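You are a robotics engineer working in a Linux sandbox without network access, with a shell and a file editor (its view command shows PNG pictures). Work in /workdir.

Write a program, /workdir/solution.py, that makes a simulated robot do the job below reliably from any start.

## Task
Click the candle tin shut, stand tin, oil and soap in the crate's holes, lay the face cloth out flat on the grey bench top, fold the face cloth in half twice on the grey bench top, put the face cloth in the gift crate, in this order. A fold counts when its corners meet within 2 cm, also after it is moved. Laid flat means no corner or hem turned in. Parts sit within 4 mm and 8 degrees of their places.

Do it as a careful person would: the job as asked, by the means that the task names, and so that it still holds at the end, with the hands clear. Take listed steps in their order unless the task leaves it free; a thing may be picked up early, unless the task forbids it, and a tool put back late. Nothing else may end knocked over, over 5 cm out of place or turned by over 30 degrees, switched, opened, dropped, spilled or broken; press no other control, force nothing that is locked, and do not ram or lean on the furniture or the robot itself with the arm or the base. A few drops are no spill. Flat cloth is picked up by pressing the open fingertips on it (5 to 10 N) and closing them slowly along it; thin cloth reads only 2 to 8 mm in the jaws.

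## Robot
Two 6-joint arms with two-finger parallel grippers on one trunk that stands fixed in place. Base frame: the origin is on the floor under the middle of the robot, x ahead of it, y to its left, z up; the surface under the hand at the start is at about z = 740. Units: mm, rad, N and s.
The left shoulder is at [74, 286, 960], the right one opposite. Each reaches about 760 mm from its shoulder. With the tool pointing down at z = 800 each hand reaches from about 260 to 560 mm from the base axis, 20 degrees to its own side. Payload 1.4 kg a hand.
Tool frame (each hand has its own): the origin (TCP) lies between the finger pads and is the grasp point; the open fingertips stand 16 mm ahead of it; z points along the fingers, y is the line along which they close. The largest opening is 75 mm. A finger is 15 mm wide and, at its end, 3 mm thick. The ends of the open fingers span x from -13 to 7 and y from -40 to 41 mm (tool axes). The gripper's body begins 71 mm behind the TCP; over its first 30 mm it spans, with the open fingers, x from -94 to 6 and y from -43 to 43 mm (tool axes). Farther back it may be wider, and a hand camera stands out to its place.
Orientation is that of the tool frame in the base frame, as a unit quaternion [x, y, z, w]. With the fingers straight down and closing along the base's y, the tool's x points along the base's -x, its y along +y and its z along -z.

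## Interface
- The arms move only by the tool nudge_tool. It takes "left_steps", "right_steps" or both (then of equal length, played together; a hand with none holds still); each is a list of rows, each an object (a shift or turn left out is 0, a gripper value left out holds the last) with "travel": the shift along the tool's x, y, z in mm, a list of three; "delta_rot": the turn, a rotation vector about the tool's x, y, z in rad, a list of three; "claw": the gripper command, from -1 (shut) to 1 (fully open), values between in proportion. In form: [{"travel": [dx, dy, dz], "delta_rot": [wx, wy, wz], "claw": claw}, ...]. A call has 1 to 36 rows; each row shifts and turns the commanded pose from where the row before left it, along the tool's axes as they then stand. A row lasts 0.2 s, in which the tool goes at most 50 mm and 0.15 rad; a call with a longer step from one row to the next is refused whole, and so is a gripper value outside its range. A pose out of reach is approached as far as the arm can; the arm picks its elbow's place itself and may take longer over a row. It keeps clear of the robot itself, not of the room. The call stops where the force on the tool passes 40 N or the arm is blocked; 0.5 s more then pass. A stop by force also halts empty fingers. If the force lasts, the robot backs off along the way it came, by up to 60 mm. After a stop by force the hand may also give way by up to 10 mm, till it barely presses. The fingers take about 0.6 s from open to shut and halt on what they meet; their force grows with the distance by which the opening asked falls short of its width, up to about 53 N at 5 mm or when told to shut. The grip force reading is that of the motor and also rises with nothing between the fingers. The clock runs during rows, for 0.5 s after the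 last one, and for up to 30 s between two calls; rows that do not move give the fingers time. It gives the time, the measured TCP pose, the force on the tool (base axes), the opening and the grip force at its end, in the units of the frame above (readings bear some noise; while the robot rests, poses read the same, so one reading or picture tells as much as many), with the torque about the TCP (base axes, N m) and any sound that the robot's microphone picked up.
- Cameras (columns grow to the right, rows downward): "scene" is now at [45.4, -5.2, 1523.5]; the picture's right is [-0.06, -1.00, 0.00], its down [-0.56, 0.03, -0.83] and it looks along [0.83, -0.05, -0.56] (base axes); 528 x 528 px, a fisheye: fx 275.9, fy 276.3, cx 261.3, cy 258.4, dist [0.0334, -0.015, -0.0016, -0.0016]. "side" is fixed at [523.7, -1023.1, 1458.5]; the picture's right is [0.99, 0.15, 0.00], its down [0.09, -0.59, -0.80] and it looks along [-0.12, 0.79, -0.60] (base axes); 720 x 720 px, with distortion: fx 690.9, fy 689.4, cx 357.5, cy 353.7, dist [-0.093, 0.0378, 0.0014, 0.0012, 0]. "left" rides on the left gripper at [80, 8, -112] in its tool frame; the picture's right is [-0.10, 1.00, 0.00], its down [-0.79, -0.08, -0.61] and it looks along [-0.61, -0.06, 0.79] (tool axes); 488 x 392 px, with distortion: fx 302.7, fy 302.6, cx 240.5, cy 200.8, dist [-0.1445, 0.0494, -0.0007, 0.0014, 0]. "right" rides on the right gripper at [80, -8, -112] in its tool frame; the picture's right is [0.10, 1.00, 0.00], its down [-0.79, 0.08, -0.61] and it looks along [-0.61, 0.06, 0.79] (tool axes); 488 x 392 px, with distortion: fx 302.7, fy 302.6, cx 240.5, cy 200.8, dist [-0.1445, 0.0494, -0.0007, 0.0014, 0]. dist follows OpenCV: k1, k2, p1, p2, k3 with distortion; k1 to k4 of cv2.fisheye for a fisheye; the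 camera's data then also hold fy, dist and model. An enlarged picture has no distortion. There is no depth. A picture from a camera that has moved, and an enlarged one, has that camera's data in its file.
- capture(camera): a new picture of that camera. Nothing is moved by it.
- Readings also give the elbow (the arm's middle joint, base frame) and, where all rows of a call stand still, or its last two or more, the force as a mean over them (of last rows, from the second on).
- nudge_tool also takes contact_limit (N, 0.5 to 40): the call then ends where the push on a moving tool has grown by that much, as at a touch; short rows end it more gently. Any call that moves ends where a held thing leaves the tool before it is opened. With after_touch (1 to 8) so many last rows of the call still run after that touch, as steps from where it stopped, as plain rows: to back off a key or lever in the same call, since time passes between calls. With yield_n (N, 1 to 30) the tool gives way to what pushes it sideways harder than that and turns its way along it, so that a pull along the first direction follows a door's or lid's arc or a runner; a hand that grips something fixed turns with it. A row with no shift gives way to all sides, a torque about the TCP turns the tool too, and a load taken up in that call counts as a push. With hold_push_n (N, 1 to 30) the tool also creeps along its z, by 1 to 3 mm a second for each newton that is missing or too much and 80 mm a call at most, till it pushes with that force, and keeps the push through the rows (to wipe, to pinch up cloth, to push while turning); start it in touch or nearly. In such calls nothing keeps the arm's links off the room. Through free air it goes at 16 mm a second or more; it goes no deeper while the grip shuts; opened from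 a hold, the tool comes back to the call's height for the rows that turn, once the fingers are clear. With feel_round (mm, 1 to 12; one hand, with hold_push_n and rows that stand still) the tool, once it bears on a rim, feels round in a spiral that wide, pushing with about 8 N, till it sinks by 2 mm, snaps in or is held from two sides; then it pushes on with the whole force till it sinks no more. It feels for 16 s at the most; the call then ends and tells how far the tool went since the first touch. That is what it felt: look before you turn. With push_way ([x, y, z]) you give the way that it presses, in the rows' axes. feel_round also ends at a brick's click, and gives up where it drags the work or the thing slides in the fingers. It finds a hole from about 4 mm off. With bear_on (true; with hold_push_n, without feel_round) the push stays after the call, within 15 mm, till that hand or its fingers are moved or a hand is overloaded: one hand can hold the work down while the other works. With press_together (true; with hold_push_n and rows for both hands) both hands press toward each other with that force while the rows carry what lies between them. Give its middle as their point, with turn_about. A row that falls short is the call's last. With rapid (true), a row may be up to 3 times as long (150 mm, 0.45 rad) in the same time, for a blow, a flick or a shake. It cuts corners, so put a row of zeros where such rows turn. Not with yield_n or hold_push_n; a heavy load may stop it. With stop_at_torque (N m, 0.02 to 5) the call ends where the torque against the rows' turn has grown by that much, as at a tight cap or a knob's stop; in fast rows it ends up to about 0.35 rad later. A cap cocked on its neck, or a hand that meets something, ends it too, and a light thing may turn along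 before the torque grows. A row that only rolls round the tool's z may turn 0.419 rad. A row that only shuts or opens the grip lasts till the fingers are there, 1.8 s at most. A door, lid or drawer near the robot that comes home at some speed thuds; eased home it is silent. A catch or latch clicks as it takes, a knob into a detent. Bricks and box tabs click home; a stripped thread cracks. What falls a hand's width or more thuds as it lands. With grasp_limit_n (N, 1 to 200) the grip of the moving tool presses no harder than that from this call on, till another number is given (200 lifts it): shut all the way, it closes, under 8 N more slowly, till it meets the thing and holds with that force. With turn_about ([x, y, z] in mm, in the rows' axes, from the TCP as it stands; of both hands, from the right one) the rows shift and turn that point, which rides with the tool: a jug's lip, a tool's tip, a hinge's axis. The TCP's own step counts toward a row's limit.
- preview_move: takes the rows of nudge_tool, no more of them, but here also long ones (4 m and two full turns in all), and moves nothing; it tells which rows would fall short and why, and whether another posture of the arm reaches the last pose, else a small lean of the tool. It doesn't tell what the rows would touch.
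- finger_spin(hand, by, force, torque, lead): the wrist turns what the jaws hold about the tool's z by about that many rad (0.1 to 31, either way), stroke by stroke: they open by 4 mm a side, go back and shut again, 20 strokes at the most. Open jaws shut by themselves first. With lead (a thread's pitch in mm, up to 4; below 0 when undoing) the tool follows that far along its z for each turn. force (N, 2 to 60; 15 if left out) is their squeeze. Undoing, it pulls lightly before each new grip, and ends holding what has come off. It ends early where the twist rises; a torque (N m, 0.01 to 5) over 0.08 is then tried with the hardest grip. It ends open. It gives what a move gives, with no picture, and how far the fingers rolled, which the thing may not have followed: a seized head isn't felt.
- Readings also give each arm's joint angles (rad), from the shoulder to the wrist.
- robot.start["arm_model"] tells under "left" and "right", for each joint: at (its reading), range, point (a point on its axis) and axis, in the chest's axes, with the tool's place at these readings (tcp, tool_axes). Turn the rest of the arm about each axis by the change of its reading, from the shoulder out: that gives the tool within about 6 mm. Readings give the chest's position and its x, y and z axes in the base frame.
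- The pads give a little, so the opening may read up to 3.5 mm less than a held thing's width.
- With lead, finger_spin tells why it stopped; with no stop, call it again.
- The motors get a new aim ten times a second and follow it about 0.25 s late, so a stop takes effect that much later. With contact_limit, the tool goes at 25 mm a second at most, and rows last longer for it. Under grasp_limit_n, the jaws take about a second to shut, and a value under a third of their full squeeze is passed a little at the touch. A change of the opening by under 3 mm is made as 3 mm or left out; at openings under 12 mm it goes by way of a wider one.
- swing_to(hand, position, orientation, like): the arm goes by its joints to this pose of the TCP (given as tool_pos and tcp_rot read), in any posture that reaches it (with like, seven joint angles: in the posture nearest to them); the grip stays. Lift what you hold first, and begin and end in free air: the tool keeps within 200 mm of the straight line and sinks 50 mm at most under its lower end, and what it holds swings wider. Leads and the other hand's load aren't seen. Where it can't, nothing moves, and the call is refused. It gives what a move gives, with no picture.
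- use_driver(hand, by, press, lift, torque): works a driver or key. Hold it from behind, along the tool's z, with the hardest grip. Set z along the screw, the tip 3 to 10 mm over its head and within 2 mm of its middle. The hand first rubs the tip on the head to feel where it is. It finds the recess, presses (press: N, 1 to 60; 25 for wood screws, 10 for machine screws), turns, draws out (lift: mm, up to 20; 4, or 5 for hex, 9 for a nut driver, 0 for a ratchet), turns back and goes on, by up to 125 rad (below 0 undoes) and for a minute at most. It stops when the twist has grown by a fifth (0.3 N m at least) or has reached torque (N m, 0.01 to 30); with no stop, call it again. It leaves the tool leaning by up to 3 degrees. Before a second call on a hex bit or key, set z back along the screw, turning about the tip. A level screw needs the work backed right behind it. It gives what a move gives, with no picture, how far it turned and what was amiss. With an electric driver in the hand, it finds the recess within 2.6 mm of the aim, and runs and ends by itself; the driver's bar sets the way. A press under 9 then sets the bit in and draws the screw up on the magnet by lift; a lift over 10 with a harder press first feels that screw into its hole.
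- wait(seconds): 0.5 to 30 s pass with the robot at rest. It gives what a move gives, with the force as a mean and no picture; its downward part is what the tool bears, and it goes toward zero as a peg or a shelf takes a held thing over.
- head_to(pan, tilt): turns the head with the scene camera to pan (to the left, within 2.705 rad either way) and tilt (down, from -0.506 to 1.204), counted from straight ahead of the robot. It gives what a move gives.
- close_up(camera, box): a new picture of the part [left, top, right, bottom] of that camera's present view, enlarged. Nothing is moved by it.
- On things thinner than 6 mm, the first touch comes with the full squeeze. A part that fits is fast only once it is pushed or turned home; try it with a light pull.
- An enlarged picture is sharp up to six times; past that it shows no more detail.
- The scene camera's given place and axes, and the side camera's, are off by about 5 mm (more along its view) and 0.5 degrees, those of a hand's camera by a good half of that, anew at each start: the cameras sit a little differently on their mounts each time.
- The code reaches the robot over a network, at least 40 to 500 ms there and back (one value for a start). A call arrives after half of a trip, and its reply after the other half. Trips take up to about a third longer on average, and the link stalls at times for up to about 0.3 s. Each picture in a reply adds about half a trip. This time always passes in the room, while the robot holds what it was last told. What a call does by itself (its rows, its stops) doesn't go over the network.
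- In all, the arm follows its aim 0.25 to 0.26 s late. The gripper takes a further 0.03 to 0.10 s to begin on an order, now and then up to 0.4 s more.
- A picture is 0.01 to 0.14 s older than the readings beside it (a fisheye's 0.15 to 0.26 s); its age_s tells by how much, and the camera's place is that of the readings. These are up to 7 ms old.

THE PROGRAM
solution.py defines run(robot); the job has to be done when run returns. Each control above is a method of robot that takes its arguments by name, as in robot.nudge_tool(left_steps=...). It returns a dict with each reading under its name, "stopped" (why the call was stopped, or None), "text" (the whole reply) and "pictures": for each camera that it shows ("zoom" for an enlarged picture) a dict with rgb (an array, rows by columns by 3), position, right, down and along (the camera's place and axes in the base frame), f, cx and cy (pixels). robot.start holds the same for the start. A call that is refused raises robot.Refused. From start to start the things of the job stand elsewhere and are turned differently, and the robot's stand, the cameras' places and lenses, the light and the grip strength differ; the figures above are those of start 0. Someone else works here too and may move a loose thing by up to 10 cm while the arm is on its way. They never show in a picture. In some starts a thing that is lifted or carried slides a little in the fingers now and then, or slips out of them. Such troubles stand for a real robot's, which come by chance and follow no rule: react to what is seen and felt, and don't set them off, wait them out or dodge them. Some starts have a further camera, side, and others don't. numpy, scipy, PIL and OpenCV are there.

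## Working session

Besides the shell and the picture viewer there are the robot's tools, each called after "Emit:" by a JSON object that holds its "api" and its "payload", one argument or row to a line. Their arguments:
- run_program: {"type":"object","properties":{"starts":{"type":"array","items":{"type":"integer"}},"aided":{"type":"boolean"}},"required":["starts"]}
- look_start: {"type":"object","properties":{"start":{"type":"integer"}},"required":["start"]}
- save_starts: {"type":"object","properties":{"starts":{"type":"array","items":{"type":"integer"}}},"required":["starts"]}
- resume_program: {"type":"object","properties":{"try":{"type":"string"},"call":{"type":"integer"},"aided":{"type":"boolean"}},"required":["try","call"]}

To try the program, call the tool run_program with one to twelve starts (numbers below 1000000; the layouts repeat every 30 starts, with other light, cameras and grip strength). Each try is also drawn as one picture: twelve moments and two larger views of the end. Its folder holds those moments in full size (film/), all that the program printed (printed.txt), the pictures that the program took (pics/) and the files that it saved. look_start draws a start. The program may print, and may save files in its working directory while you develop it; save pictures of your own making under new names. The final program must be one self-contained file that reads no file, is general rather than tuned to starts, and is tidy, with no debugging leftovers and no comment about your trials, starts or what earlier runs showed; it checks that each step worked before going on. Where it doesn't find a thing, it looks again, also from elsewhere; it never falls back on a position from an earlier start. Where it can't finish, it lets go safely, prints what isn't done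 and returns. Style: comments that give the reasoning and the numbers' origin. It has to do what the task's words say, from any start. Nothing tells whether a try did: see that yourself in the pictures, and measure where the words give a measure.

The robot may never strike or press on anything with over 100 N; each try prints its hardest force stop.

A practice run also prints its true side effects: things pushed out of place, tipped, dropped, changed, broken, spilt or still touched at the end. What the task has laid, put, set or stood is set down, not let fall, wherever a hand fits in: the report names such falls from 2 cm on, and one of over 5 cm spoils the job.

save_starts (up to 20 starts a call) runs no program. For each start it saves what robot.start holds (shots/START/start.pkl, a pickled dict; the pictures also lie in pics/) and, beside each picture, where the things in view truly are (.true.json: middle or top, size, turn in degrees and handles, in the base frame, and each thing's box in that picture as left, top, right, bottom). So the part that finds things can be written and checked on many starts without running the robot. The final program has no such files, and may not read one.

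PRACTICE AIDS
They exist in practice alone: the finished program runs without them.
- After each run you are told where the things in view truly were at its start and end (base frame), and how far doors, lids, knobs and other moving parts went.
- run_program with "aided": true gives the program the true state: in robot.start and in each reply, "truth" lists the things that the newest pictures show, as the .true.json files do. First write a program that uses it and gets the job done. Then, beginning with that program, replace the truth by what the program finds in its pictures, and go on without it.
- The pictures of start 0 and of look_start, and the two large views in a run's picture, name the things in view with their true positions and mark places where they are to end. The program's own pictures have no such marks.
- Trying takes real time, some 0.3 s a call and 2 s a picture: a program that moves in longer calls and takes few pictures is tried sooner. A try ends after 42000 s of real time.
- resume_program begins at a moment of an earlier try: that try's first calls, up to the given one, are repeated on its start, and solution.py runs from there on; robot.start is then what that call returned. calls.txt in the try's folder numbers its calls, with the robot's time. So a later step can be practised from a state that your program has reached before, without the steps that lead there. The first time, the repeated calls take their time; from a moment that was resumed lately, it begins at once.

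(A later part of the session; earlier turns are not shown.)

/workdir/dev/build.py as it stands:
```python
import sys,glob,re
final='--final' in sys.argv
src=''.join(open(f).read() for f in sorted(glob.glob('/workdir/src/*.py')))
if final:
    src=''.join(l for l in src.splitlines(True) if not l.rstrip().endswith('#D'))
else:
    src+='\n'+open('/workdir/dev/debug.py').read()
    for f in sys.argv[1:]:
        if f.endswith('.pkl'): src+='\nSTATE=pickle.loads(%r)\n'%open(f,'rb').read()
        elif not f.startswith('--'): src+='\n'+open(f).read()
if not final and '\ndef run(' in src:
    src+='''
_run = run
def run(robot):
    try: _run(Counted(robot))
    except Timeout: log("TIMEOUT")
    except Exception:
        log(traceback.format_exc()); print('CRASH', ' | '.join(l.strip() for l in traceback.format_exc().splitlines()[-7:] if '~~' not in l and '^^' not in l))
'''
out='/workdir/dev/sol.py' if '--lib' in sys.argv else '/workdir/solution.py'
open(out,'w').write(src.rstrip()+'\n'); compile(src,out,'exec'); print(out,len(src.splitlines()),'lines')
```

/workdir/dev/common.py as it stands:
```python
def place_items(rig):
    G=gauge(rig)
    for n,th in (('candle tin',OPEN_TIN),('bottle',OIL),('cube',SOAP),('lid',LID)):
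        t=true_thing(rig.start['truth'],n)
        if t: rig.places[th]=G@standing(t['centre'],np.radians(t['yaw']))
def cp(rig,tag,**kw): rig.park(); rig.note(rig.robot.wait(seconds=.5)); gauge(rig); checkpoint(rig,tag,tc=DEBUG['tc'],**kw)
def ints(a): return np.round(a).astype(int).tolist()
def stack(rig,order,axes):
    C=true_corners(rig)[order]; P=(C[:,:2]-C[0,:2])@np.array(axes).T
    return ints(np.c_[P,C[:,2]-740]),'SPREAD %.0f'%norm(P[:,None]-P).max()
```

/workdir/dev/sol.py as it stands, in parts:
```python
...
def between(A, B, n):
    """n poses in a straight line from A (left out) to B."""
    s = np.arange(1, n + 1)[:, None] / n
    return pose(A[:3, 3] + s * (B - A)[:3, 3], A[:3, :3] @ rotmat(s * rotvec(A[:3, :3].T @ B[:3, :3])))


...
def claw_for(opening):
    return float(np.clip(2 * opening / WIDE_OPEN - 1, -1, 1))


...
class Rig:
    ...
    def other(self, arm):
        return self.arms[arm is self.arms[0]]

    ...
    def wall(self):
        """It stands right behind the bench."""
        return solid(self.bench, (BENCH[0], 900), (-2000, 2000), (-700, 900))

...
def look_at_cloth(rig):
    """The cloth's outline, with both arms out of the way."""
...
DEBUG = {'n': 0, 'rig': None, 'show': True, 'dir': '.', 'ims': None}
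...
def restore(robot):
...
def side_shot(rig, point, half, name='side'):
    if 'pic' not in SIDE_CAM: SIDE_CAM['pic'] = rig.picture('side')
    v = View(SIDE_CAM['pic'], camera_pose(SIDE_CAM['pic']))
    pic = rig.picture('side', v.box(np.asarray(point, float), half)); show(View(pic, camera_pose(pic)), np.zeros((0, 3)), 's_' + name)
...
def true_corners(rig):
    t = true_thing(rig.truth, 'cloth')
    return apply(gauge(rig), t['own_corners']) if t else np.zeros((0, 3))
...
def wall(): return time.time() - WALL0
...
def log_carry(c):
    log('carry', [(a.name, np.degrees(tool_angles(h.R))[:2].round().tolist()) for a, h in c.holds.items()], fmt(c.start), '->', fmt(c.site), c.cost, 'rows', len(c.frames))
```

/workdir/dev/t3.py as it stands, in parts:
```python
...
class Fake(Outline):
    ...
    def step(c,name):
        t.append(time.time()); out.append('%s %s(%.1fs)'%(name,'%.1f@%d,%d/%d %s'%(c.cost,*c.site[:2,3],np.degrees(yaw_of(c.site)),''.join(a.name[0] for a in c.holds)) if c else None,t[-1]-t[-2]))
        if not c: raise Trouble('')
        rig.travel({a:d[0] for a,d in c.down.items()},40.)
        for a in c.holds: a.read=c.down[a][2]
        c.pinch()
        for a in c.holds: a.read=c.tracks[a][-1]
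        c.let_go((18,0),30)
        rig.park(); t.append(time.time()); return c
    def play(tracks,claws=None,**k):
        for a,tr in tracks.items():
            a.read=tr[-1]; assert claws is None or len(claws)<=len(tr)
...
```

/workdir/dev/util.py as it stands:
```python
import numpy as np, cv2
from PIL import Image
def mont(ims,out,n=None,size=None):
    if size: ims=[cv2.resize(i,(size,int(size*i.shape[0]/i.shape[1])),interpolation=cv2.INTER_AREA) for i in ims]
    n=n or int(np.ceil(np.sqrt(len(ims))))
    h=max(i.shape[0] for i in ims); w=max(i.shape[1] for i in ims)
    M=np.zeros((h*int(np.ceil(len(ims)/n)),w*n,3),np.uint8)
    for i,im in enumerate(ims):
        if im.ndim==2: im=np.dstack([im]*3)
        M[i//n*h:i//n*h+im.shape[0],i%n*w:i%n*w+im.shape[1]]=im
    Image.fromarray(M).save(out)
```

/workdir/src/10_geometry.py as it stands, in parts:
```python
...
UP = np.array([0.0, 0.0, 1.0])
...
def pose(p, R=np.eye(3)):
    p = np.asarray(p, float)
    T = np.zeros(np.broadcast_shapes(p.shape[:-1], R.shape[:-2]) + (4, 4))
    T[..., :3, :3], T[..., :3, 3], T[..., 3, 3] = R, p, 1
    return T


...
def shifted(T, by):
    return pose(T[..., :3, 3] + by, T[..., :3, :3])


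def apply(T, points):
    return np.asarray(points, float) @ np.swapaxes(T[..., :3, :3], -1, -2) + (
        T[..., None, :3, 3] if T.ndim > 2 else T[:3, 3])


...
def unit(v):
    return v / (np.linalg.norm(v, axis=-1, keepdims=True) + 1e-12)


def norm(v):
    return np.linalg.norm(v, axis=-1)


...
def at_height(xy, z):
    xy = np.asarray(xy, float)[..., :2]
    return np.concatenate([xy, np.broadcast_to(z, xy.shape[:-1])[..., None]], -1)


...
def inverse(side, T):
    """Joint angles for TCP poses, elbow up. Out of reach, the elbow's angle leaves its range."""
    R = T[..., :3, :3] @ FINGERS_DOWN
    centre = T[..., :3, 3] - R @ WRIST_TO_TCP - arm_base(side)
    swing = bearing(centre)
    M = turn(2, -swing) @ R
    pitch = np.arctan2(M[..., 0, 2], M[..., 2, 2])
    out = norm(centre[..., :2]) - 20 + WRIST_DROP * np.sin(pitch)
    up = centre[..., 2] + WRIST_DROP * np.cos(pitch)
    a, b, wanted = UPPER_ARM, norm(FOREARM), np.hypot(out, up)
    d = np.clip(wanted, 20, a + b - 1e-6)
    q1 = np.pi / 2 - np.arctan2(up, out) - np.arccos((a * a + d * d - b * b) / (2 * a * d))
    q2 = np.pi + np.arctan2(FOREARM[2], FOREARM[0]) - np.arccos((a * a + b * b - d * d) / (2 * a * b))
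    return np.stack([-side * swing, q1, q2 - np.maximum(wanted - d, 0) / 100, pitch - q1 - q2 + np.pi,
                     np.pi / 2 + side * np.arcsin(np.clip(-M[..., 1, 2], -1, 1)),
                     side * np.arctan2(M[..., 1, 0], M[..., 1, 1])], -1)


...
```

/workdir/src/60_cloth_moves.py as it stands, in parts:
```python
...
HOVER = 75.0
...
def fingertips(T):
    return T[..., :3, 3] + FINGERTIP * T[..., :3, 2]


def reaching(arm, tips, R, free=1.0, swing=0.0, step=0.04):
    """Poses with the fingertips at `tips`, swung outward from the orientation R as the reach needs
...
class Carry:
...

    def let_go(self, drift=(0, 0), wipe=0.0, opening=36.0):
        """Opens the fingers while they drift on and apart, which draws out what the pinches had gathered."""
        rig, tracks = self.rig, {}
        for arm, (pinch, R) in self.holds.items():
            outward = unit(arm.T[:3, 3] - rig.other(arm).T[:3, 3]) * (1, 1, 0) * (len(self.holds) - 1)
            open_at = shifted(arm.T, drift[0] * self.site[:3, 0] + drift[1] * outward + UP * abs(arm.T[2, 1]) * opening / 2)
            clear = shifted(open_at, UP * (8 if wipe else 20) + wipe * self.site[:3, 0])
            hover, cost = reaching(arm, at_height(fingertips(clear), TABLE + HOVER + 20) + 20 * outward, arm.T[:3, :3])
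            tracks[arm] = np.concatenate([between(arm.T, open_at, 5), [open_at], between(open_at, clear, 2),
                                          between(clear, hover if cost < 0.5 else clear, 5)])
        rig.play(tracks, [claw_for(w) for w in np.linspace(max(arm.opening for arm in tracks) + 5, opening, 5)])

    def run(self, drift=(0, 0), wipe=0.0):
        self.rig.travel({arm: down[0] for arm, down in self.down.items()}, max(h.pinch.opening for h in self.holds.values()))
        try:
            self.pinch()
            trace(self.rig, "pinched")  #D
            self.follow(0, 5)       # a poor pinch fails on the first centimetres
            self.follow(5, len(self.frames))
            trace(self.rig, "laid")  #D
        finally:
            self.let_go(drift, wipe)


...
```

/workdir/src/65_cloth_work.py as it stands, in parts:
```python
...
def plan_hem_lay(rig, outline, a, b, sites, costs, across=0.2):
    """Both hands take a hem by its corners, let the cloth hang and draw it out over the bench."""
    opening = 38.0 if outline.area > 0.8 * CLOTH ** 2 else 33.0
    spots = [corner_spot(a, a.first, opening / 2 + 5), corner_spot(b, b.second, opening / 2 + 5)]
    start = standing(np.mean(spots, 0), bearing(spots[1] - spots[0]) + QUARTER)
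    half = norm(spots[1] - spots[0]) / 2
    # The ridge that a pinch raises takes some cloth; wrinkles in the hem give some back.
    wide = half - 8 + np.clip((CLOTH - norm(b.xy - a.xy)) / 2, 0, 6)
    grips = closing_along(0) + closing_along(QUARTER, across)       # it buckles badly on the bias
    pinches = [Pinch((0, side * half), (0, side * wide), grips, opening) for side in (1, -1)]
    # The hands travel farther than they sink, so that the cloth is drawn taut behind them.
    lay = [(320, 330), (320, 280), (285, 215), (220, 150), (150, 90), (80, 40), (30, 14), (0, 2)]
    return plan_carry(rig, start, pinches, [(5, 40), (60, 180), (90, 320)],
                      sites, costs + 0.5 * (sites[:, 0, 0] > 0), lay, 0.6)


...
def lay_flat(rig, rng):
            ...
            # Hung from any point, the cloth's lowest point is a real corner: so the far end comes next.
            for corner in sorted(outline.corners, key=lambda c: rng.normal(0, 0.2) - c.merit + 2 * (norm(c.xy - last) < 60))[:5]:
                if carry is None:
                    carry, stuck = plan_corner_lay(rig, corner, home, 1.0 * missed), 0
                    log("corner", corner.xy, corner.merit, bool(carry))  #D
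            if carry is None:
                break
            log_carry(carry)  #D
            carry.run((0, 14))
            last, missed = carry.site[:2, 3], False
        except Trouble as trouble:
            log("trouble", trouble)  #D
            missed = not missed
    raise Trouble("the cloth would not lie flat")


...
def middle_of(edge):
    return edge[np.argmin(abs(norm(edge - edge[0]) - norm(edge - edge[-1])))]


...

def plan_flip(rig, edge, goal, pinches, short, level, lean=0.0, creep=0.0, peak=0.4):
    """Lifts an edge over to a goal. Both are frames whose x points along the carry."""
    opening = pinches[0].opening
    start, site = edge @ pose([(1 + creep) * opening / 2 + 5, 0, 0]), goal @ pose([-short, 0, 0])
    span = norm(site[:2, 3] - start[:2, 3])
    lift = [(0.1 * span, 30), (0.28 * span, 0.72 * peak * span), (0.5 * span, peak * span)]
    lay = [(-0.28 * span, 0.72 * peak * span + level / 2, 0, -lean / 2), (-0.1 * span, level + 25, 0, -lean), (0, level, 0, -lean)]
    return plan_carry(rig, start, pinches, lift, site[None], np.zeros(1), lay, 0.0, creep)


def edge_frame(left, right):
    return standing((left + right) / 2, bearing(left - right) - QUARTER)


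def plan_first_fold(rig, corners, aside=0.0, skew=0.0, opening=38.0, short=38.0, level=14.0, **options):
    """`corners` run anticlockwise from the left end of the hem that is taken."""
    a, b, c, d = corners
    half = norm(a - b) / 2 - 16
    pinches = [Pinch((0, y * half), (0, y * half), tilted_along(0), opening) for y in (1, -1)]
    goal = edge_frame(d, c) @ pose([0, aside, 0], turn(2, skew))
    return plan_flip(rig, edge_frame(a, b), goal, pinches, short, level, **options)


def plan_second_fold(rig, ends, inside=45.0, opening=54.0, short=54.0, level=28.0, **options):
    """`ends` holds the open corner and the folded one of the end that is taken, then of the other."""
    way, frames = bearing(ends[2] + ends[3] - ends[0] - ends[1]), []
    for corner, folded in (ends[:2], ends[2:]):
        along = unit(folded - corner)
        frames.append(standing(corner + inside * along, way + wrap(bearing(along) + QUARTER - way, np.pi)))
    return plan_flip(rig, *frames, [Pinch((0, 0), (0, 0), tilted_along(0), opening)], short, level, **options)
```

```bash
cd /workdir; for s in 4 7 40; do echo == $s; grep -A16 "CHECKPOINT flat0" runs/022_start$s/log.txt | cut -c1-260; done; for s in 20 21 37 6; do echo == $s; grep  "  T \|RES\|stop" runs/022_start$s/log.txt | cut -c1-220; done
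```

```text
== 4
 142.5 CHECKPOINT flat0 call 68
 142.5 carry [('left', [90.0, 0.0]), ('right', [90.0, 0.0])] [362.   46.2 740. ] [-7.3  0. ] -> [568.2  31.2 740. ] [-5.6  0. ] 0.32 rows 14
 142.5 outline err [[5, 3], [4, 1], [3, 1], [4, 2]]
 142.5   T before [35.8, 35.8] [[-288, 153, 3], [-296, -143, 13], [-3, -148, 4], [-4, 144, 3]] []
 153.0 pinch 0 38.00 left [369.2 177.5 757.5] [82.6 -0.5  2.3] off [ 8.6 -3.3  1.5] w 4.00 [-3.9  0.3  8.4]
 153.0 pinch 0 38.00 right [337.6 -87.4 761.6] [82.1 -0.9  1.7] off [10.8 -4.   5.6] w 4.00 [-4.   0.   7.9]
 153.0   T pinched [4.0, 4.0] [[-263, 150, 1], [-276, -135, 6], [-31, -158, 4], [-2, 136, 3]] [[-251, 137, 2], [-256, -130, 6]]
 157.4   T laid [3.8, 4.0] [[-49, 158, 11], [-57, -125, 15], [-30, -158, 4], [-1, 135, 3]] [[-39, 146, 21], [-37, -122, 21]]
 157.4 Traceback (most recent call last):
  File "solution.py", line 1750, in run
    try: folds(rig,o,rng,n)
         ~~~~~^^^^^^^^^^^^^
  File "solution.py", line 1728, in folds
    cy.run((18*wipe,0),30*wipe); way=cy.site[:2,0]; o=look_at_cloth(rig); trace(rig,'after')
    ~~~~~~^^^^^^^^^^^^^^^^^^^^^
  File "solution.py", line 1374, in run
    self.let_go(drift, wipe)
== 7
 143.3 CHECKPOINT flat0 call 67
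 143.3 carry [('left', [-90.0, 0.0]), ('right', [90.0, 0.0])] [362.2 139.5 740. ] [-25.4   0. ] -> [549.4  41.9 740. ] [-26.2   0. ] 0.16 rows 14
 143.3 outline err [[5, 1], [2, 2], [3, 0], [4, 0]]
 143.3   T before [36.2, 35.9] [[-298, 150, 3], [-291, -148, 12], [-2, -149, 3], [-4, 146, 5]] []
 154.9 pinch 0 38.00 left [413.  264.7 757.6] [-115.4   -0.4   -2.2] off [10.5 -2.5  1.6] w 4.00 [-4.4 -0.1  8.7]
 154.9 pinch 0 38.00 right [301.4  24.  761.2] [64.4 -0.1  1.5] off [13.  -3.6  5.2] w 4.00 [-3.8 -0.2  8.3]
 154.9   T pinched [4.0, 4.0] [[-271, 153, 2], [-266, -146, 3], [-7, -148, 3], [-15, 149, 5]] [[-259, 140, 2], [-253, -126, 5]]
 159.4   T laid [3.9, 3.9] [[-51, 146, 13], [-50, -151, 14], [1, -145, 3], [-11, 150, 4]] [[-41, 131, 20], [-37, -131, 20]]
 159.4 Traceback (most recent call last):
  File "solution.py", line 1750, in run
    try: folds(rig,o,rng,n)
         ~~~~~^^^^^^^^^^^^^
  File "solution.py", line 1728, in folds
    cy.run((18*wipe,0),30*wipe); way=cy.site[:2,0]; o=look_at_cloth(rig); trace(rig,'after')
    ~~~~~~^^^^^^^^^^^^^^^^^^^^^
  File "solution.py", line 1374, in run
    self.let_go(drift, wipe)
== 40
 126.2 CHECKPOINT flat0 call 67
 126.2 carry [('left', [-90.0, 0.0]), ('right', [90.0, 14.0])] [315.4   1.8 740. ] [4. 0.] -> [547.8   2.4 740. ] [2.2 0. ] 0.10 rows 16
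 126.2 outline err [[-3, 0], [-2, -2], [3, 0], [0, 2]]
 126.2   T before [36.6, 36.6] [[-296, 157, 3], [-287, -140, 4], [-3, -146, 7], [0, 145, 4]] []
 136.9 pinch 0 38.00 left [309.7 138.  757.1] [-86.4  -0.5   0.5] off [3.8 3.4 1.1] w 4.00 [-0.9 -1.8  9.2]
 136.9 pinch 0 38.00 right [ 325.5 -134.5  758.6] [93.8 14.1 -0. ] off [0.5 0.5 1.6] w 3.60 [-1.  -1.2  6.8]
 136.9   T pinched [4.0, 3.6] [[-280, 160, 1], [-273, -138, 3], [-7, -144, 8], [-13, 152, 5]] [[-270, 145, 1], [-266, -124, 3]]
 141.3   T laid [3.6, 3.6] [[-50, 149, 10], [-38, -142, 14], [4, -143, 7], [-11, 153, 5]] [[-40, 135, 14], [-40, -131, 17]]
 141.3 Traceback (most recent call last):
  File "solution.py", line 1750, in run
    try: folds(rig,o,rng,n)
         ~~~~~^^^^^^^^^^^^^
  File "solution.py", line 1728, in folds
    cy.run((18*wipe,0),30*wipe); way=cy.site[:2,0]; o=look_at_cloth(rig); trace(rig,'after')
    ~~~~~~^^^^^^^^^^^^^^^^^^^^^
  File "solution.py", line 1374, in run
    self.let_go(drift, wipe)
== 20
 227.4   T before [36.3, 35.7] [[-291, 152, 3], [-287, -146, 3], [-3, -149, 3], [-14, 135, 3]] []
 239.2   T pinched [3.9, 3.9] [[-275, 148, 2], [-272, -142, 3], [-5, -147, 3], [-9, 150, 3]] [[-263, 135, 1], [-261, -125, 3]]
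 244.1   T laid [3.9, 3.9] [[-59, 159, 6], [-50, -132, 14], [-3, -146, 3], [-8, 150, 3]] [[-37, 143, 23], [-37, -120, 21]]
 260.4   T after [35.7, 36.3] [[-53, 158, 13], [-57, -135, 15], [-4, -146, 3], [-5, 147, 3]] []
 260.4 RES1 {'creep': 0.0, 'level': 20.0, 'peak': 0.42, 'aside': 11.0, 'short': 38.0} wipe 0 side 1 L [-48, 11, 10] R [-53, 12, 12] sides [298, 136, 314, 123]
 262.9   T before [35.7, 36.3] [[1, -4, 3], [-9, -58, 15], [-302, -64, 13], [-293, -15, 3]] []
 272.9   T pinched [8.4, 36.3] [[0, -7, 3], [-15, -63, 15], [-271, -51, 13], [-294, -18, 3]] [[-252, -56, 6]]
 277.7   T laid [7.8, 36.3] [[16, -3, 3], [-1, 15, 3], [-64, -52, 41], [-95, -33, 40]] [[-49, -59, 34]]
 288.2   T after [36.0, 36.3] [[17, -3, 3], [0, 15, 3], [33, -21, 10], [-21, 11, 22]] []
 288.2 RES2 {'creep': 1.0, 'inside': 60.0, 'lean': 0.5, 'level': 28.0, 'short': 48.0} wipe 0 [[0, 0, 3], [-17, 18, 3], [17, -18, 10], [-37, 14, 22]] SPREAD 63 sides [133, 148, 164, 152]
== 21
 146.5   T before [36.0, 36.2] [[-295, 137, 4], [-295, -158, 6], [-4, -143, 3], [-8, 144, 4]] []
 157.7   T pinched [3.8, 3.8] [[-274, 133, 3], [-270, -157, 1], [-9, -151, 4], [-11, 144, 4]] [[-256, 122, 1], [-256, -140, 4]]
 162.7   T laid [3.8, 3.5] [[-55, 146, 14], [-58, -148, 10], [-3, -146, 3], [-9, 144, 4]] [[-40, 132, 22], [-40, -132, 23]]
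 173.8   T after [36.0, 36.2] [[-54, 146, 17], [-62, -148, 15], [-4, -148, 3], [-9, 145, 4]] []
 173.8 RES1 {'creep': 1.0, 'level': 20.0, 'peak': 0.42, 'aside': 0.0, 'short': 38.0} wipe 0 side 1 L [-45, 1, 13] R [-58, 1, 12] sides [138, 299, 132, 300]
 176.4   T before [36.0, 36.2] [[-1, -5, 3], [-4, -63, 15], [-297, -42, 17], [-294, 3, 4]] []
 186.9   T pinched [10.0, 36.2] [[-9, 0, 3], [-19, 23, 7], [-268, -23, 14], [-262, 9, 2]] [[-247, -5, 5]]
 191.7   T laid [8.8, 36.2] [[6, -2, 3], [-3, 19, 3], [-61, -46, 34], [-51, -7, 24]] [[-44, -30, 37]]
 202.2   T after [36.5, 36.2] [[4, -3, 3], [-4, 19, 3], [-58, -42, 49], [-46, -3, 27]] []
 202.2 RES2 {'creep': 1.0, 'inside': 30.0, 'lean': 0.5, 'level': 28.0, 'short': 48.0} wipe 0 [[0, 0, 3], [-8, 22, 3], [-62, -39, 49], [-50, 0, 27]] SPREAD 82 sides [150, 136, 155, 119]
 353.4   T before [36.2, 36.2] [[-299, 134, 3], [-298, -163, 3], [-6, -149, 3], [-9, 147, 6]] []
 364.1   T pinched [4.5, 4.2] [[-278, 130, 3], [-272, -166, 2], [-13, -154, 3], [-13, 144, 5]] [[-261, 117, -2], [-260, -150, 3]]
 369.0   T laid [4.2, 4.2] [[-58, 149, 12], [-60, -148, 8], [-13, -154, 3], [-8, 144, 6]] [[-41, 133, 12], [-42, -132, 15]]
 372.2    stop: stopped in row 6 (left hand): the held thing left the tool; the commanded pose is now the  [] 453.3823653634895
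    raise Trouble("an arm was stopped on its way")
<run_path>.Trouble: an arm was stopped on its way
== 37
 132.4   T before [36.4, 35.8] [[-299, 148, 4], [-299, -150, 5], [-3, -150, 3], [-3, 145, 3]] []
 142.2   T pinched [3.9, 4.2] [[-275, 145, 2], [-270, -145, 3], [-10, -151, 3], [-11, 146, 3]] [[-262, 129, 2], [-258, -129, 7]]
 146.6   T laid [3.9, 3.9] [[-50, 160, 8], [-53, -137, 13], [-9, -151, 3], [-5, 144, 5]] [[-38, 145, 14], [-39, -121, 16]]
 156.5   T after [35.8, 36.1] [[0, 160, 3], [5, -138, 3], [-21, -152, 4], [-18, 145, 3]] []
 156.5 RES1 {'creep': 1.0, 'level': 12.0, 'peak': 0.33, 'aside': 11.0, 'short': 38.0} wipe 0 side 1 L [18, 16, 0] R [26, 14, -1] sides [297, 160, 298, 146]
 158.2   T before [35.8, 36.1] [[15, -30, 4], [3, -3, 3], [-295, 6, 3], [-281, -13, 3]] []
 167.3   T pinched [9.0, 36.1] [[4, -20, 5], [-10, 6, 3], [-252, 7, 6], [-251, -19, 3]] [[-249, -16, 4]]
 171.2   T laid [6.2, 36.1] [[15, -25, 4], [2, 1, 3], [-50, -4, 33], [-49, -31, 31]] [[-48, -29, 34]]
 180.2   T after [36.4, 36.1] [[15, -25, 5], [2, 1, 3], [4, 5, 44], [-18, -23, 34]] []
 180.2 RES2 {'creep': 1.0, 'inside': 30.0, 'lean': 0.0, 'level': 28.0, 'short': 48.0} wipe 0 [[0, 0, 5], [-13, 26, 3], [-11, 30, 44], [-33, 3, 34]] SPREAD 35 sides [149, 190, 129, 157]
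 213.1 RES3 {'over': 0.3, 'inside': 2.0, 'opening': 56.0} [[0, 0, 3], [20, 24, 3], [-33, 4, 25], [-25, -13, 19]] SPREAD 58 sides [113, 167, 114, 169]
 268.4    stop: stopped in row 8 (left hand): the held thing left the tool; the commanded pose is now the  [] 30.8364292991391
== 6
 135.5   T before [36.4, 36.4] [[-302, 150, 3], [-291, -148, 5], [-5, -147, 5], [-4, 144, 3]] []
 145.6   T pinched [3.6, 3.6] [[-282, 148, 1], [-278, -149, 3], [-11, -145, 4], [-19, 150, 3]] [[-272, 135, 2], [-267, -131, 4]]
 150.2   T laid [3.6, 3.6] [[-51, 159, 9], [-54, -135, 15], [-8, -145, 5], [-12, 147, 4]] [[-40, 147, 14], [-41, -122, 16]]
 166.1   T after [35.6, 35.6] [[-62, 160, 13], [-65, -135, 17], [-9, -144, 4], [-28, 149, 3]] []
 166.1 RES1 {'creep': 0.0, 'level': 12.0, 'peak': 0.33, 'aside': 11.0, 'short': 38.0} wipe 0 side 1 L [-34, 11, 10] R [-55, 9, 13] sides [292, 135, 309, 134]
 167.9   T before [35.6, 35.6] [[0, -3, 4], [-9, -58, 17], [-303, -59, 13], [-293, -24, 3]] []
 177.6   T pinched [11.9, 35.6] [[-10, 2, 4], [-22, -53, 17], [-261, -33, 2], [-262, -7, 8]] [[-254, -28, 9]]
 181.9   T laid [11.2, 35.6] [[5, 4, 3], [-7, 24, 3], [-57, -33, 27], [-55, -9, 38]] [[-49, -30, 36]]
 192.6   T after [36.4, 35.6] [[4, 6, 3], [-8, 26, 3], [-64, -40, 43], [-58, -10, 50]] []
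 192.6 RES2 {'creep': 1.0, 'inside': 30.0, 'lean': 0.5, 'level': 28.0, 'short': 48.0} wipe 0 [[0, 0, 3], [-13, 20, 3], [-68, -46, 43], [-62, -16, 50]] SPREAD 86 sides [136, 156, 130, 147]
 274.2   T before [36.4, 35.6] [[-296, 152, 3], [-286, -146, 9], [-5, -147, 5], [-4, 147, 4]] []
 284.3   T pinched [4.0, 3.6] [[-273, 155, 2], [-260, -141, 3], [-2, -144, 6], [-11, 150, 4]] [[-259, 143, 2], [-248, -124, 3]]
 288.5   T laid [3.6, 3.6] [[-50, 145, 13], [-47, -152, 14], [2, -143, 7], [-10, 150, 4]] [[-38, 132, 22], [-35, -136, 21]]
 298.4   T after [35.6, 36.4] [[-32, 145, 32], [-55, -147, 19], [0, -144, 5], [-10, 150, 3]] []
 298.4 RES1 {'creep': 1.0, 'level': 20.0, 'peak': 0.33, 'aside': 0.0, 'short': 38.0} wipe 0 side 1 L [-22, -5, 29] R [-54, -3, 14] sides [134, 303, 130, 294]
 300.2   T before [35.6, 36.4] [[-1, -3, 5], [-1, -57, 19], [-291, -21, 32], [-295, 2, 3]] []
 311.6   T pinched [35.6, 8.3] [[-10, -2, 6], [-14, -55, 18], [-256, 0, 12], [-296, 20, 4]] [[-252, -6, 10]]
 315.7   T laid [35.6, 7.9] [[0, -4, 7], [-4, -58, 20], [-50, -23, 38], [-200, -26, 3]] [[-48, -29, 36]]
 324.2   T after [35.6, 35.6] [[1, -4, 6], [1, -45, 25], [7, -16, 28], [-202, -25, 3]] []
 324.2 RES2 {'creep': 1.0, 'inside': 30.0, 'lean': 0.5, 'level': 28.0, 'short': 48.0} wipe 1 [[0, 0, 6], [0, -41, 25], [6, -11, 28], [-203, -21, 3]] SPREAD 209 sides [148, 156, 216, 108]
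```

```bash
cd /workdir && grep -A26 "T laid" runs/022_start4/log.txt | tail -14 | cut -c1-200; tail -8 runs/022_start4/calls.txt | cut -c1-300; grep -A26 "T laid" runs/022_start7/log.txt | grep "Error\|stop"; cat dev/cm.py dev/dm.py; ls runs/022_start10/dbg | tr '\n' ' '; cut -c1-170 runs/022_start10/log.txt | grep -v "sight\|adjust\|pinch " | head -60
```

```text
    ~~~~~~~~^^^^^^^^^^^^^^^^^^^^^^^^^^^^^^^^^^^^^^^^^^^^^^^^^^^^^^^^^^^^^^^^^^^^^^^^^^^^^^^^^^^^^^^^^^^^^^^^
  File "solution.py", line 789, in play
    reply = self.note(self.robot.nudge_tool(
                      ~~~~~~~~~~~~~~~~~~~~~^
        **{key: value[first:first + CALL_ROWS] for key, value in steps.items()}, **options))
        ^^^^^^^^^^^^^^^^^^^^^^^^^^^^^^^^^^^^^^^^^^^^^^^^^^^^^^^^^^^^^^^^^^^^^^^^^^^^^^^^^^^
  File "solution.py", line 1632, in g
    s.n += 1; return f(**kw)
                     ~^^^^^^
           ~~~~~~~~~~~~^^
67 140.9 s close_up
68 142.5 s wait
69 147.8 s nudge_tool
70 149.6 s nudge_tool
71 153.0 s nudge_tool
72 154.8 s nudge_tool
73 157.4 s nudge_tool
74 160.0 s nudge_tool
# one row of cloth pictures a run: cm.py run [first:last] [size]
import sys,glob,cv2,numpy as np
a=sys.argv[1:]; sl=a[1] if len(a)>1 else ':'; size=int(a[2]) if len(a)>2 else 195; n=1560//size; rows=[]
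for d in sorted(sum([glob.glob(f'/workdir/runs/{r}') for r in a[0].split(',')],[])):
    F=eval('sorted(glob.glob(d+"/dbg/*cloth.jpg"))[%s]'%sl); ims=[cv2.resize(cv2.imread(f),(size,size),interpolation=cv2.INTER_AREA) for f in F]
    if not ims: continue
    cv2.putText(ims[0],d.split('start')[-1],(3,16),0,.6,(0,255,255),2)
    ims+=[0*ims[0]]*(-len(ims)%n); rows+=[np.hstack(ims[i:i+n]) for i in range(0,len(ims),n)]
cv2.imwrite('/workdir/dev/m1.png',np.vstack(rows))
# montage of debug pictures: dm.py run_dir [pattern] [first:last] [cols] [size]
import sys,glob; sys.path.insert(0,'/workdir/dev')
from util import *
a=sys.argv[1:]; pat=a[1] if len(a)>1 else ''
F=[f for d in a[0].split(',') for f in sorted(glob.glob(f'/workdir/runs/{d}/dbg/*.jpg')) if any(p in f.split('/')[-1] for p in pat.split(','))]
if len(a)>2: F=eval('F[%s]'%a[2]) if ':' in a[2] else [F[int(i)] for i in a[2].split(',')]
n=int(a[3]) if len(a)>3 else 4; size=int(a[4]) if len(a)>4 else 1560//n
print([f.split('/')[-1][:-4] for f in F])
mont([cv2.imread(f)[...,::-1] for f in F],'/workdir/dev/m1.png',n,size)
001_bench.jpg 002_crate.jpg 003_crate.jpg 004_crate.jpg 005_crate.jpg 006_crate.jpg 007_crate.jpg 008_crate.jpg 009_crate.jpg 010_crate.jpg 011_crate.jpg 012_crate.jpg 013_crate.jpg 014_bench.jpg 015_cloth.jpg 015_cloth.pkl 016_cloth.jpg 016_cloth.pkl 017_cloth.jpg 017_cloth.pkl 018_cloth.jpg 018_cloth.pkl 019_cloth.jpg 019_cloth.pkl 020_cloth.jpg 020_cloth.pkl 021_cloth.jpg 021_cloth.pkl 022_cloth.jpg 022_cloth.pkl   49.6 CHECKPOINT cal call 41
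  51.4 CLOTH area 0.30 sides [ 85. 251.  93. 194.] true 0.30 [ 95. 160. 228.  17.] 808.00
  51.4 corner [ 462.7 -216.9] 0.75 True
  51.4 carry [('right', [0.0, 0.0])] [ 468.3 -188.5  740. ] [78.9  0. ] -> [ 315.2 -154.8  740. ] [66.7  0. ] 0.61 rows 66
  88.6 CLOTH area 0.48 sides [370.   4. 391.  78.] true 0.47 [168. 254. 279. 157.] 772.00
  88.6 hem [ 321.2 -185.2] [488.2  35.7] -0.17 True
  88.6 carry [('right', [-90.0, 0.0]), ('left', [180.0, 0.0])] [393.  -58.3 740. ] [143.8   0. ] -> [565.4   9.  740. ] [-177.4    0. ] 0.64 rows 48
 125.9 CLOTH area 0.80 sides [272. 297. 208. 297.] true 0.77 [292. 168. 295. 240.] 765.00
 125.9 hem [582.4 139. ] [309.  133.3] 1.62 False
 125.9 hem [ 584.2 -160.8] [582.4 139. ] 1.46 True
 125.9 carry [('right', [-90.0, 0.0]), ('left', [-90.0, 0.0])] [565.3  -7.2 740. ] [-177.4    0. ] -> [569.3  31.3 740. ] [176.4   0. ] 0.96 rows 53
 166.0 CLOTH area 0.91 sides [300. 260. 295. 260.] true 0.90 [296. 230. 295. 229.] 755.00
 166.0 hem [ 561.2 -128.4] [622.2 162.9] 2.06 True
 166.0 carry [('right', [-90.0, 0.0]), ('left', [180.0, 0.0])] [567.6  23.4 740. ] [168.6   0. ] -> [565.4   9.  740. ] [-177.4    0. ] 1.12 rows 53
 199.4 CLOTH area 0.91 sides [266. 300. 252. 294.] true 0.88 [298. 219. 294. 236.] 755.00
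 199.4 hem [586.7 151.1] [318.9 152.1] 1.78 False
 199.4 hem [ 583.3 -145.8] [586.7 151.1] 1.75 True
 199.4 carry [('right', [-90.0, 0.0]), ('left', [-90.0, 0.0])] [561.8   0.8 740. ] [179.4   0. ] -> [569.3  31.3 740. ] [176.4   0. ] 0.80 rows 53
 233.8 CLOTH area 0.90 sides [302. 248. 292. 262.] true 0.88 [299. 219. 292. 234.] 757.00
 233.8 hem [ 596.  -121.7] [616.4 172.1] 2.06 True
 233.8 carry [('right', [-90.0, 0.0]), ('left', [180.0, 0.0])] [582.4  26.1 740. ] [176.6   0. ] -> [565.4   9.  740. ] [-177.4    0. ] 1.40 rows 54
 269.3 CLOTH area 0.91 sides [266. 301. 248. 295.] true 0.88 [298. 215. 296. 237.] 756.00
 269.3 hem [316.  140.5] [ 344.7 -161.8] 2.16 True
 269.3 carry [('left', [-90.0, 0.0]), ('right', [0.0, 0.0])] [353.1  -8.9 740. ] [5.6 0. ] -> [289.8  -6.  740. ] [6. 0.] 0.97 rows 50
 280.4    stop: stopped in row 9 (left hand): the held thing left the tool; the commanded pose is now the  [] 37.816817959500156
 308.4 CLOTH area 0.91 sides [267. 292. 266. 298.] true 0.89 [296. 244. 298. 239.] 757.00
 308.4 TIMEOUT
```

```bash
cd /workdir && grep -h -A1 "Refused" runs/022_start*/log.txt | grep -v "raise\|^--" | cut -c1-250 | sort | uniq -c; python3 dev/cm.py '022_start10,022_start26,022_start17,022_start20,022_start37,022_start6,022_start21' :8
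```

```text
      8 
      8 Refused: row 7 steps farther than a row can; nothing moved
```

View /workdir/dev/m1.png

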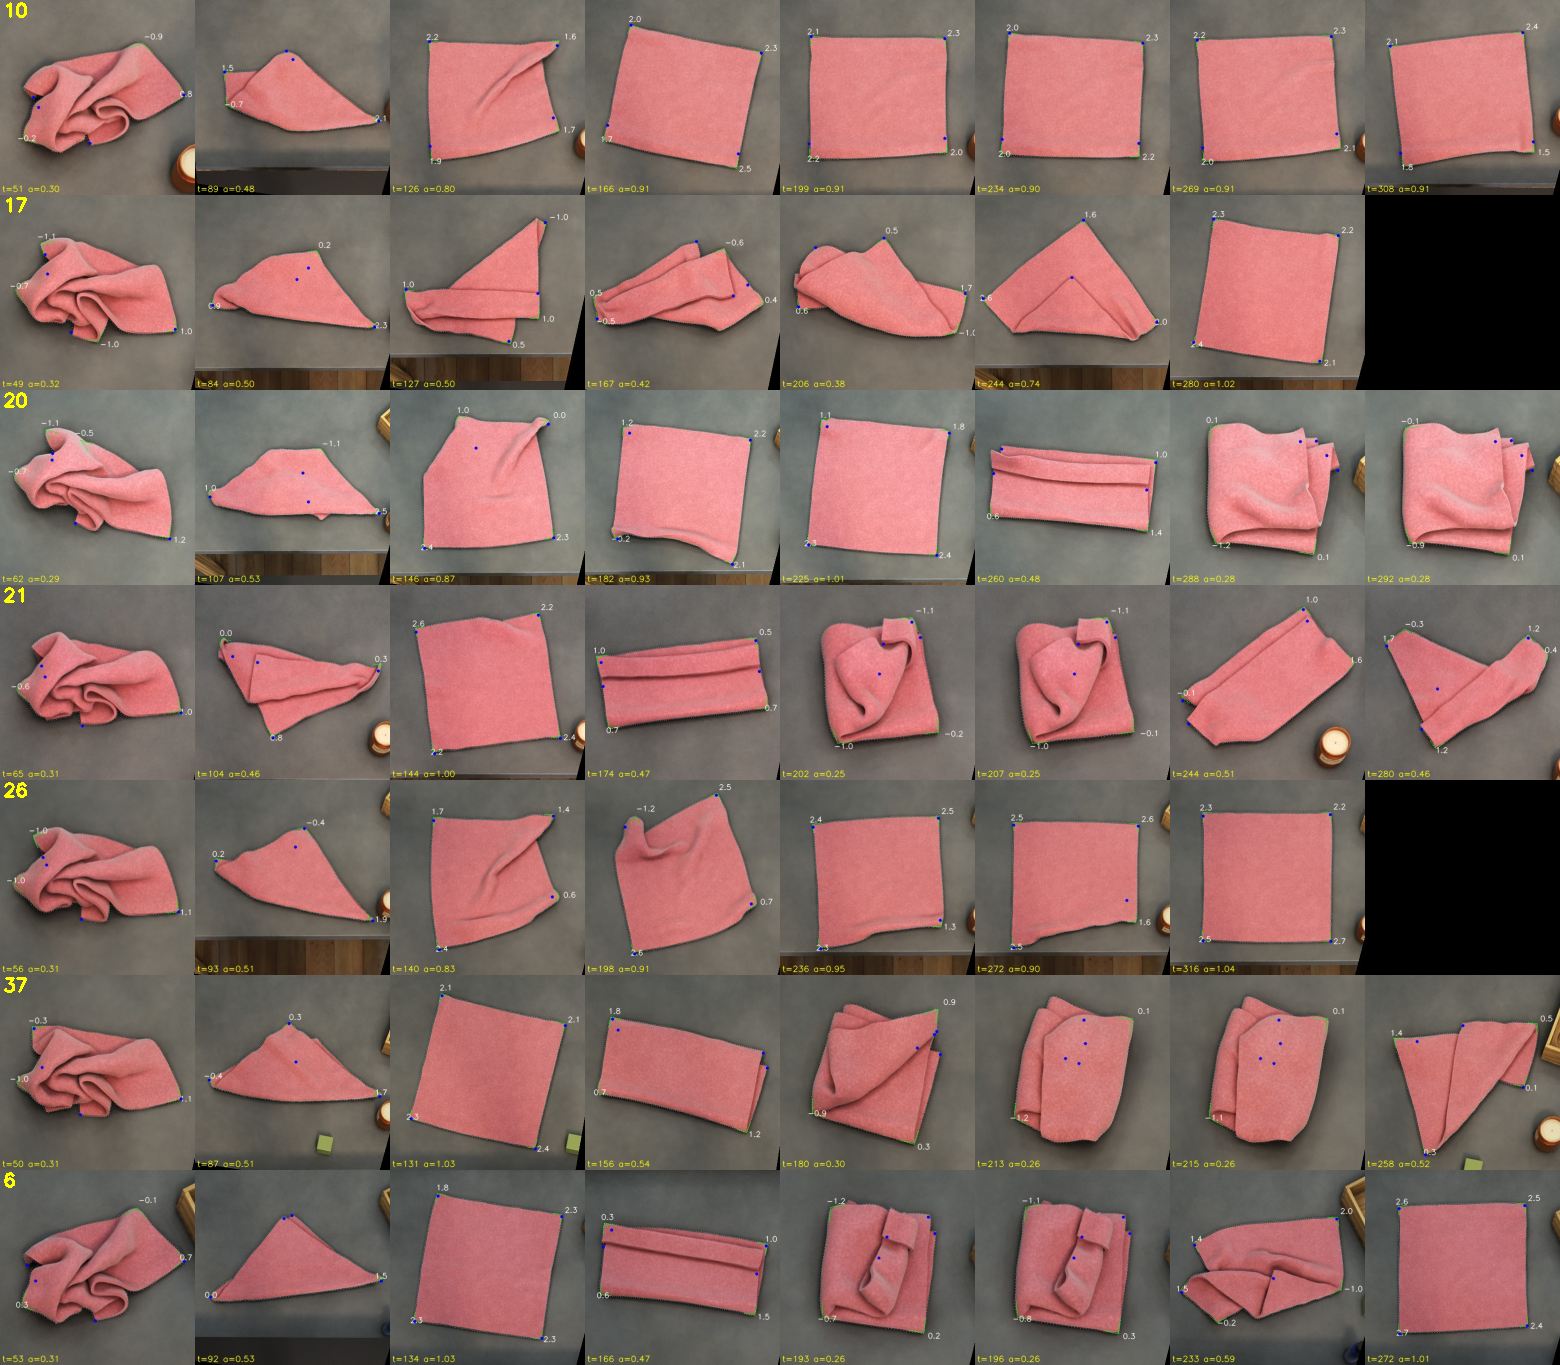

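```bash
cd /workdir
python3 - <<'E'
p='src/10_geometry.py'; s=open(p).read()
s=s.replace('''    return np.stack([-side * swing, q1, q2 - np.maximum(wanted - d, 0) / 100, pitch - q1 - q2 + np.pi,
''','''    q2 = q2 - np.maximum(wanted - d, 0) / 1000
    return np.stack([-side * swing, q1, q2, pitch - q1 - q2 + np.pi,
''')
open(p,'w').write(s)
p='src/60_cloth_moves.py'; s=open(p).read()
i=s.index("    def let_go("); j=s.index("    def run(self")
s=s[:i]+'''    def let_go(self, drift=(0, 0, 0), opening=36.0):
        """Opens the fingers while they drift on, apart and up, which draws out what the pinches had gathered."""
        rig, tracks = self.rig, {}
        for arm in self.holds:
            outward = unit(arm.T[:3, 3] - rig.other(arm).T[:3, 3]) * (1, 1, 0) * (len(self.holds) - 1)
            by = np.array(drift) @ [self.site[:3, 0], outward, UP] + UP * abs(arm.T[2, 1]) * opening / 2
            keys = [arm.T]
            for tips in fingertips(arm.T) + np.array([by, by + 20 * UP, by + HOVER * UP + 20 * outward]):
                T, cost = reaching(arm, tips, keys[-1][:3, :3])
                keys.append(shifted(T, tips - fingertips(T)) if cost < 0.35 else keys[-1])
            tracks[arm] = np.concatenate([between(A, B, n) for A, B, n in zip(keys, keys[1:], (6, 3, 4))])
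        rig.play(tracks, [claw_for(w) for w in np.linspace(max(arm.opening for arm in tracks) + 5, opening, 5)])

'''+s[j:]
s=s.replace("def run(self, drift=(0, 0), wipe=0.0):","def run(self, drift=(0, 0, 0), opening=36.0):").replace("self.let_go(drift, wipe)","self.let_go(drift, opening)")
open(p,'w').write(s)
p='src/65_cloth_work.py'; s=open(p).read()
s=s.replace("carry.run((0, 14))","carry.run((0, 14, 0))")
s=s.replace("lay = [(320, 330), (320, 280), (285, 215), (220, 150), (150, 90), (80, 40), (30, 14), (0, 2)]","lay = [(325, 330), (320, 285), (265, 240), (185, 160), (110, 82), (55, 30), (22, 10), (0, 2)]")
s=s.replace("def plan_flip(rig, edge, goal, pinches, short, level, lean=0.0, creep=0.0, peak=0.4):","def plan_flip(rig, edge, goal, pinches, inset, short, level, lean=0.0, creep=0.0, peak=0.4):")
s=s.replace("edge @ pose([(1 + creep) * opening / 2 + 5, 0, 0])","edge @ pose([inset + creep * opening / 2, 0, 0])")
s=s.replace("opening=38.0, short=38.0, level=14.0, **options):","opening=36.0, inset=13.0, short=30.0, level=18.0, **options):").replace("goal, pinches, short, level, **options)","goal, pinches, inset, short, level, **options)")
s=s.replace("inside=45.0, opening=54.0, short=54.0, level=28.0, **options):","inside=65.0, opening=48.0, inset=18.0, short=40.0, level=30.0, **options):").replace("opening)], short, level, **options)","opening)], inset, short, level, **options)")
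open(p,'w').write(s)
E
cat > dev/fx.py <<'E'
def trace(rig,tag):
    if 'frame' in DEBUG:
        F,order=DEBUG['frame']; print('  T',tag,[a.opening for a in rig.arms if a.opening<20],ints(apply(inv(F),true_corners(rig)[order])),[ints(apply(inv(F),fingertips(a.T))) for a in rig.arms if a.opening<20])
        if DEBUG.get('shots') and tag in ('pinched','laid'):
            a=[a for a in rig.arms if a.opening<20]
            if a: side_shot(rig,fingertips(a[-1].T),70 if tag=='pinched' else 100,tag)
def strip_ends(o,way,side):
    k=np.argmax([(middle_of(e)-o.centre)@way for e in o.edges]); r,l,nl,nr=np.roll(o.rim[o.quad],-k,0)
    return np.array([l,nl,r,nr] if side>0 else [r,nr,l,nl])
def fold1(rig,o,drift=(12,0,4),**P):
    Q=o.rim[o.quad]; k=np.argmin([middle_of(e)[0] for e in o.edges]); Q=np.roll(Q,-k,0); a,b,c,d=Q
    cy=plan_first_fold(rig,Q,**P); log_carry(cy)
    C=true_corners(rig); idx=[int(np.argmin(norm(C[:,:2]-q))) for q in Q]; ia,ib,ic,id_=idx
    print('outline err',ints(Q-C[idx,:2])); F=edge_frame(d,c); DEBUG['frame']=(F,idx); trace(rig,'before')
    cy.run(drift); way=cy.site[:2,0]; o=look_at_cloth(rig); trace(rig,'after'); del DEBUG['frame']
    C=apply(inv(F),true_corners(rig)); print('RES1',P,'L',ints(C[ia]-C[id_]),'R',ints(C[ib]-C[ic]),'sides',ints(o.sides),'wall',int(wall()))
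    return o,way,idx
def fold2(rig,o,way,idx,side,drift=(12,0,4),release=44.,**P):
    ia,ib,ic,id_=idx; order=[ic,ib,ia,id_] if side>0 else [id_,ia,ib,ic]; ends=strip_ends(o,way,side)
    cy=plan_second_fold(rig,ends,**P); log_carry(cy); axes=[cy.site[:2,0],cy.site[:2,1]*np.sign(cy.site[:2,1]@way)]
    F=pose(at_height(ends[2],740),np.array([np.r_[axes[0],0],np.r_[axes[1],0],UP]).T); DEBUG['frame']=(F,order); trace(rig,'before')
    cy.run(drift,release); o=look_at_cloth(rig); trace(rig,'after'); del DEBUG['frame']
    print('RES2',P,*stack(rig,order,axes),'sides',ints(o.sides),'wall',int(wall()))
    return o,order,axes
E
cat > dev/x1.py <<'E'
def run(robot):
    rig=restore(robot); DEBUG['shots']=1; o=look_at_cloth(rig)
    o,way,idx=fold1(rig,o,aside=-8.); cp(rig,'half',way=way,idx=idx)
    o,order,axes=fold2(rig,o,way,idx,1); cp(rig,'quarter',order=order,axes=axes)
E
python3 dev/build.py --lib && sed -i 's/c.let_go((18,0),30)/c.let_go((18,0,4))/' dev/t3.py && python3 dev/t3.py "(10,21)" && python3 dev/build.py dev/common.py dev/fx.py dev/x1.py runs/022_start40/state_flat0.pkl
```

```text
/workdir/dev/sol.py 1697 lines
10 corner 0.4@357,-199/78 r(1.3s) hem 0.3@548,25/176 rl(0.4s) f1 0.0@532,26/-3 lr(0.0s) f2 0.2@504,137/85 l(0.0s)
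21 corner 0.7@390,-162/71 r(1.3s) hem 3.2@639,-10/-179 rl(0.5s) f1 0.7@623,-9/0 lr(0.0s) f2 1.3@588,-119/-89 l(0.0s)
/workdir/solution.py 1747 lines
```

Emit:
{"api": "resume_program", "payload": {
  "try": "022_start40",
  "call": 67,
  "aided": true
}}

```text
start 40: the program ran to its end; ended at 185 s after 30 calls; force stops 0; side effects: none; picture: runs/023_start40/film.png
truly, at the start (base frame, mm): gift crate middle [518.0, -389.0, 760.0], turned 179.0 degrees; copper candle tin middle [330.0, -218.0, 765.0], turned -5.0 degrees; bath oil bottle middle [315.0, -565.0, 778.0], turned 113.0 degrees; soap cube middle [339.0, -643.0, 757.0], turned -14.0 degrees; copper tin lid middle [299.0, -423.0, 746.0], turned -106.0 degrees; face cloth middle [427.0, -59.0, 764.0], its own corners [[431.0, 8.0, 743.0], [377.0, -69.0, 744.0], [451.0, -212.0, 743.0], [446.0, 16.0, 743.0]], 30% lying open; grey bench top top [473.0, -150.0, 740.0], turned -90.0 degrees; gift crate top [556.0, -389.0, 745.0], turned 179.0 degrees
truly, at the end (base frame, mm): gift crate middle [518.0, -389.0, 760.0], turned 179.0 degrees; copper candle tin middle [330.0, -218.0, 765.0], turned -5.0 degrees; bath oil bottle middle [315.0, -565.0, 778.0], turned 113.0 degrees; soap cube middle [339.0, -643.0, 757.0], turned -14.0 degrees; copper tin lid middle [299.0, -423.0, 746.0], turned -106.0 degrees; face cloth middle [511.0, -86.0, 752.0], its own corners [[588.0, -169.0, 743.0], [593.0, -140.0, 746.0], [581.0, -134.0, 743.0], [569.0, -163.0, 751.0]], 29% lying open; grey bench top top [473.0, -150.0, 740.0], turned -90.0 degrees; gift crate top [556.0, -389.0, 745.0], turned 179.0 degrees
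outline err [[-2, 0], [-2, -1], [3, 0], [0, 2]]
  T before [] [[-296, 157, 3], [-287, -140, 4], [-3, -147, 7], [0, 144, 4]] []
  T pinched [4.0, 4.0] [[-280, 154, 1], [-264, -140, 3], [-1, -145, 7], [-12, 152, 4]] [[-283, 140, 3], [-270, -128, 1]]
  T laid [3.6, 4.0] [[-32, 139, 18], [-17, -146, 34], [1, -144, 7], [-10, 151, 5]] [[-33, 126, 19], [-33, -140, 20]]
  T after [] [[14, 134, 13], [10, -152, 14], [0, -144, 3], [-10, 152, 3]] []
RES1 {'aside': -8.0} L [24, -18, 10] R [11, -8, 11] sides [165, 302, 150, 289] wall 1202
  T before [] [[-9, -17, 3], [-1, -6, 14], [-287, -8, 13], [-304, -33, 3]] []
  T pinched [7.6] [[-12, -18, 3], [-5, -8, 14], [-289, -3, 8], [-282, -24, 3]] [[-268, -51, 6]]
  T laid [7.3] [[-17, -15, 3], [-10, -4, 10], [-61, -13, 30], [-63, -42, 24]] [[-43, -66, 32]]
  T after [] [[-17, -15, 3], [-11, -3, 6], [18, -9, 3], [12, -27, 11]] []
RES2 {} [[0, 0, 3], [6, 12, 6], [35, 6, 3], [29, -12, 11]] SPREAD 36 sides [153, 162, 137, 159] wall 1475
```

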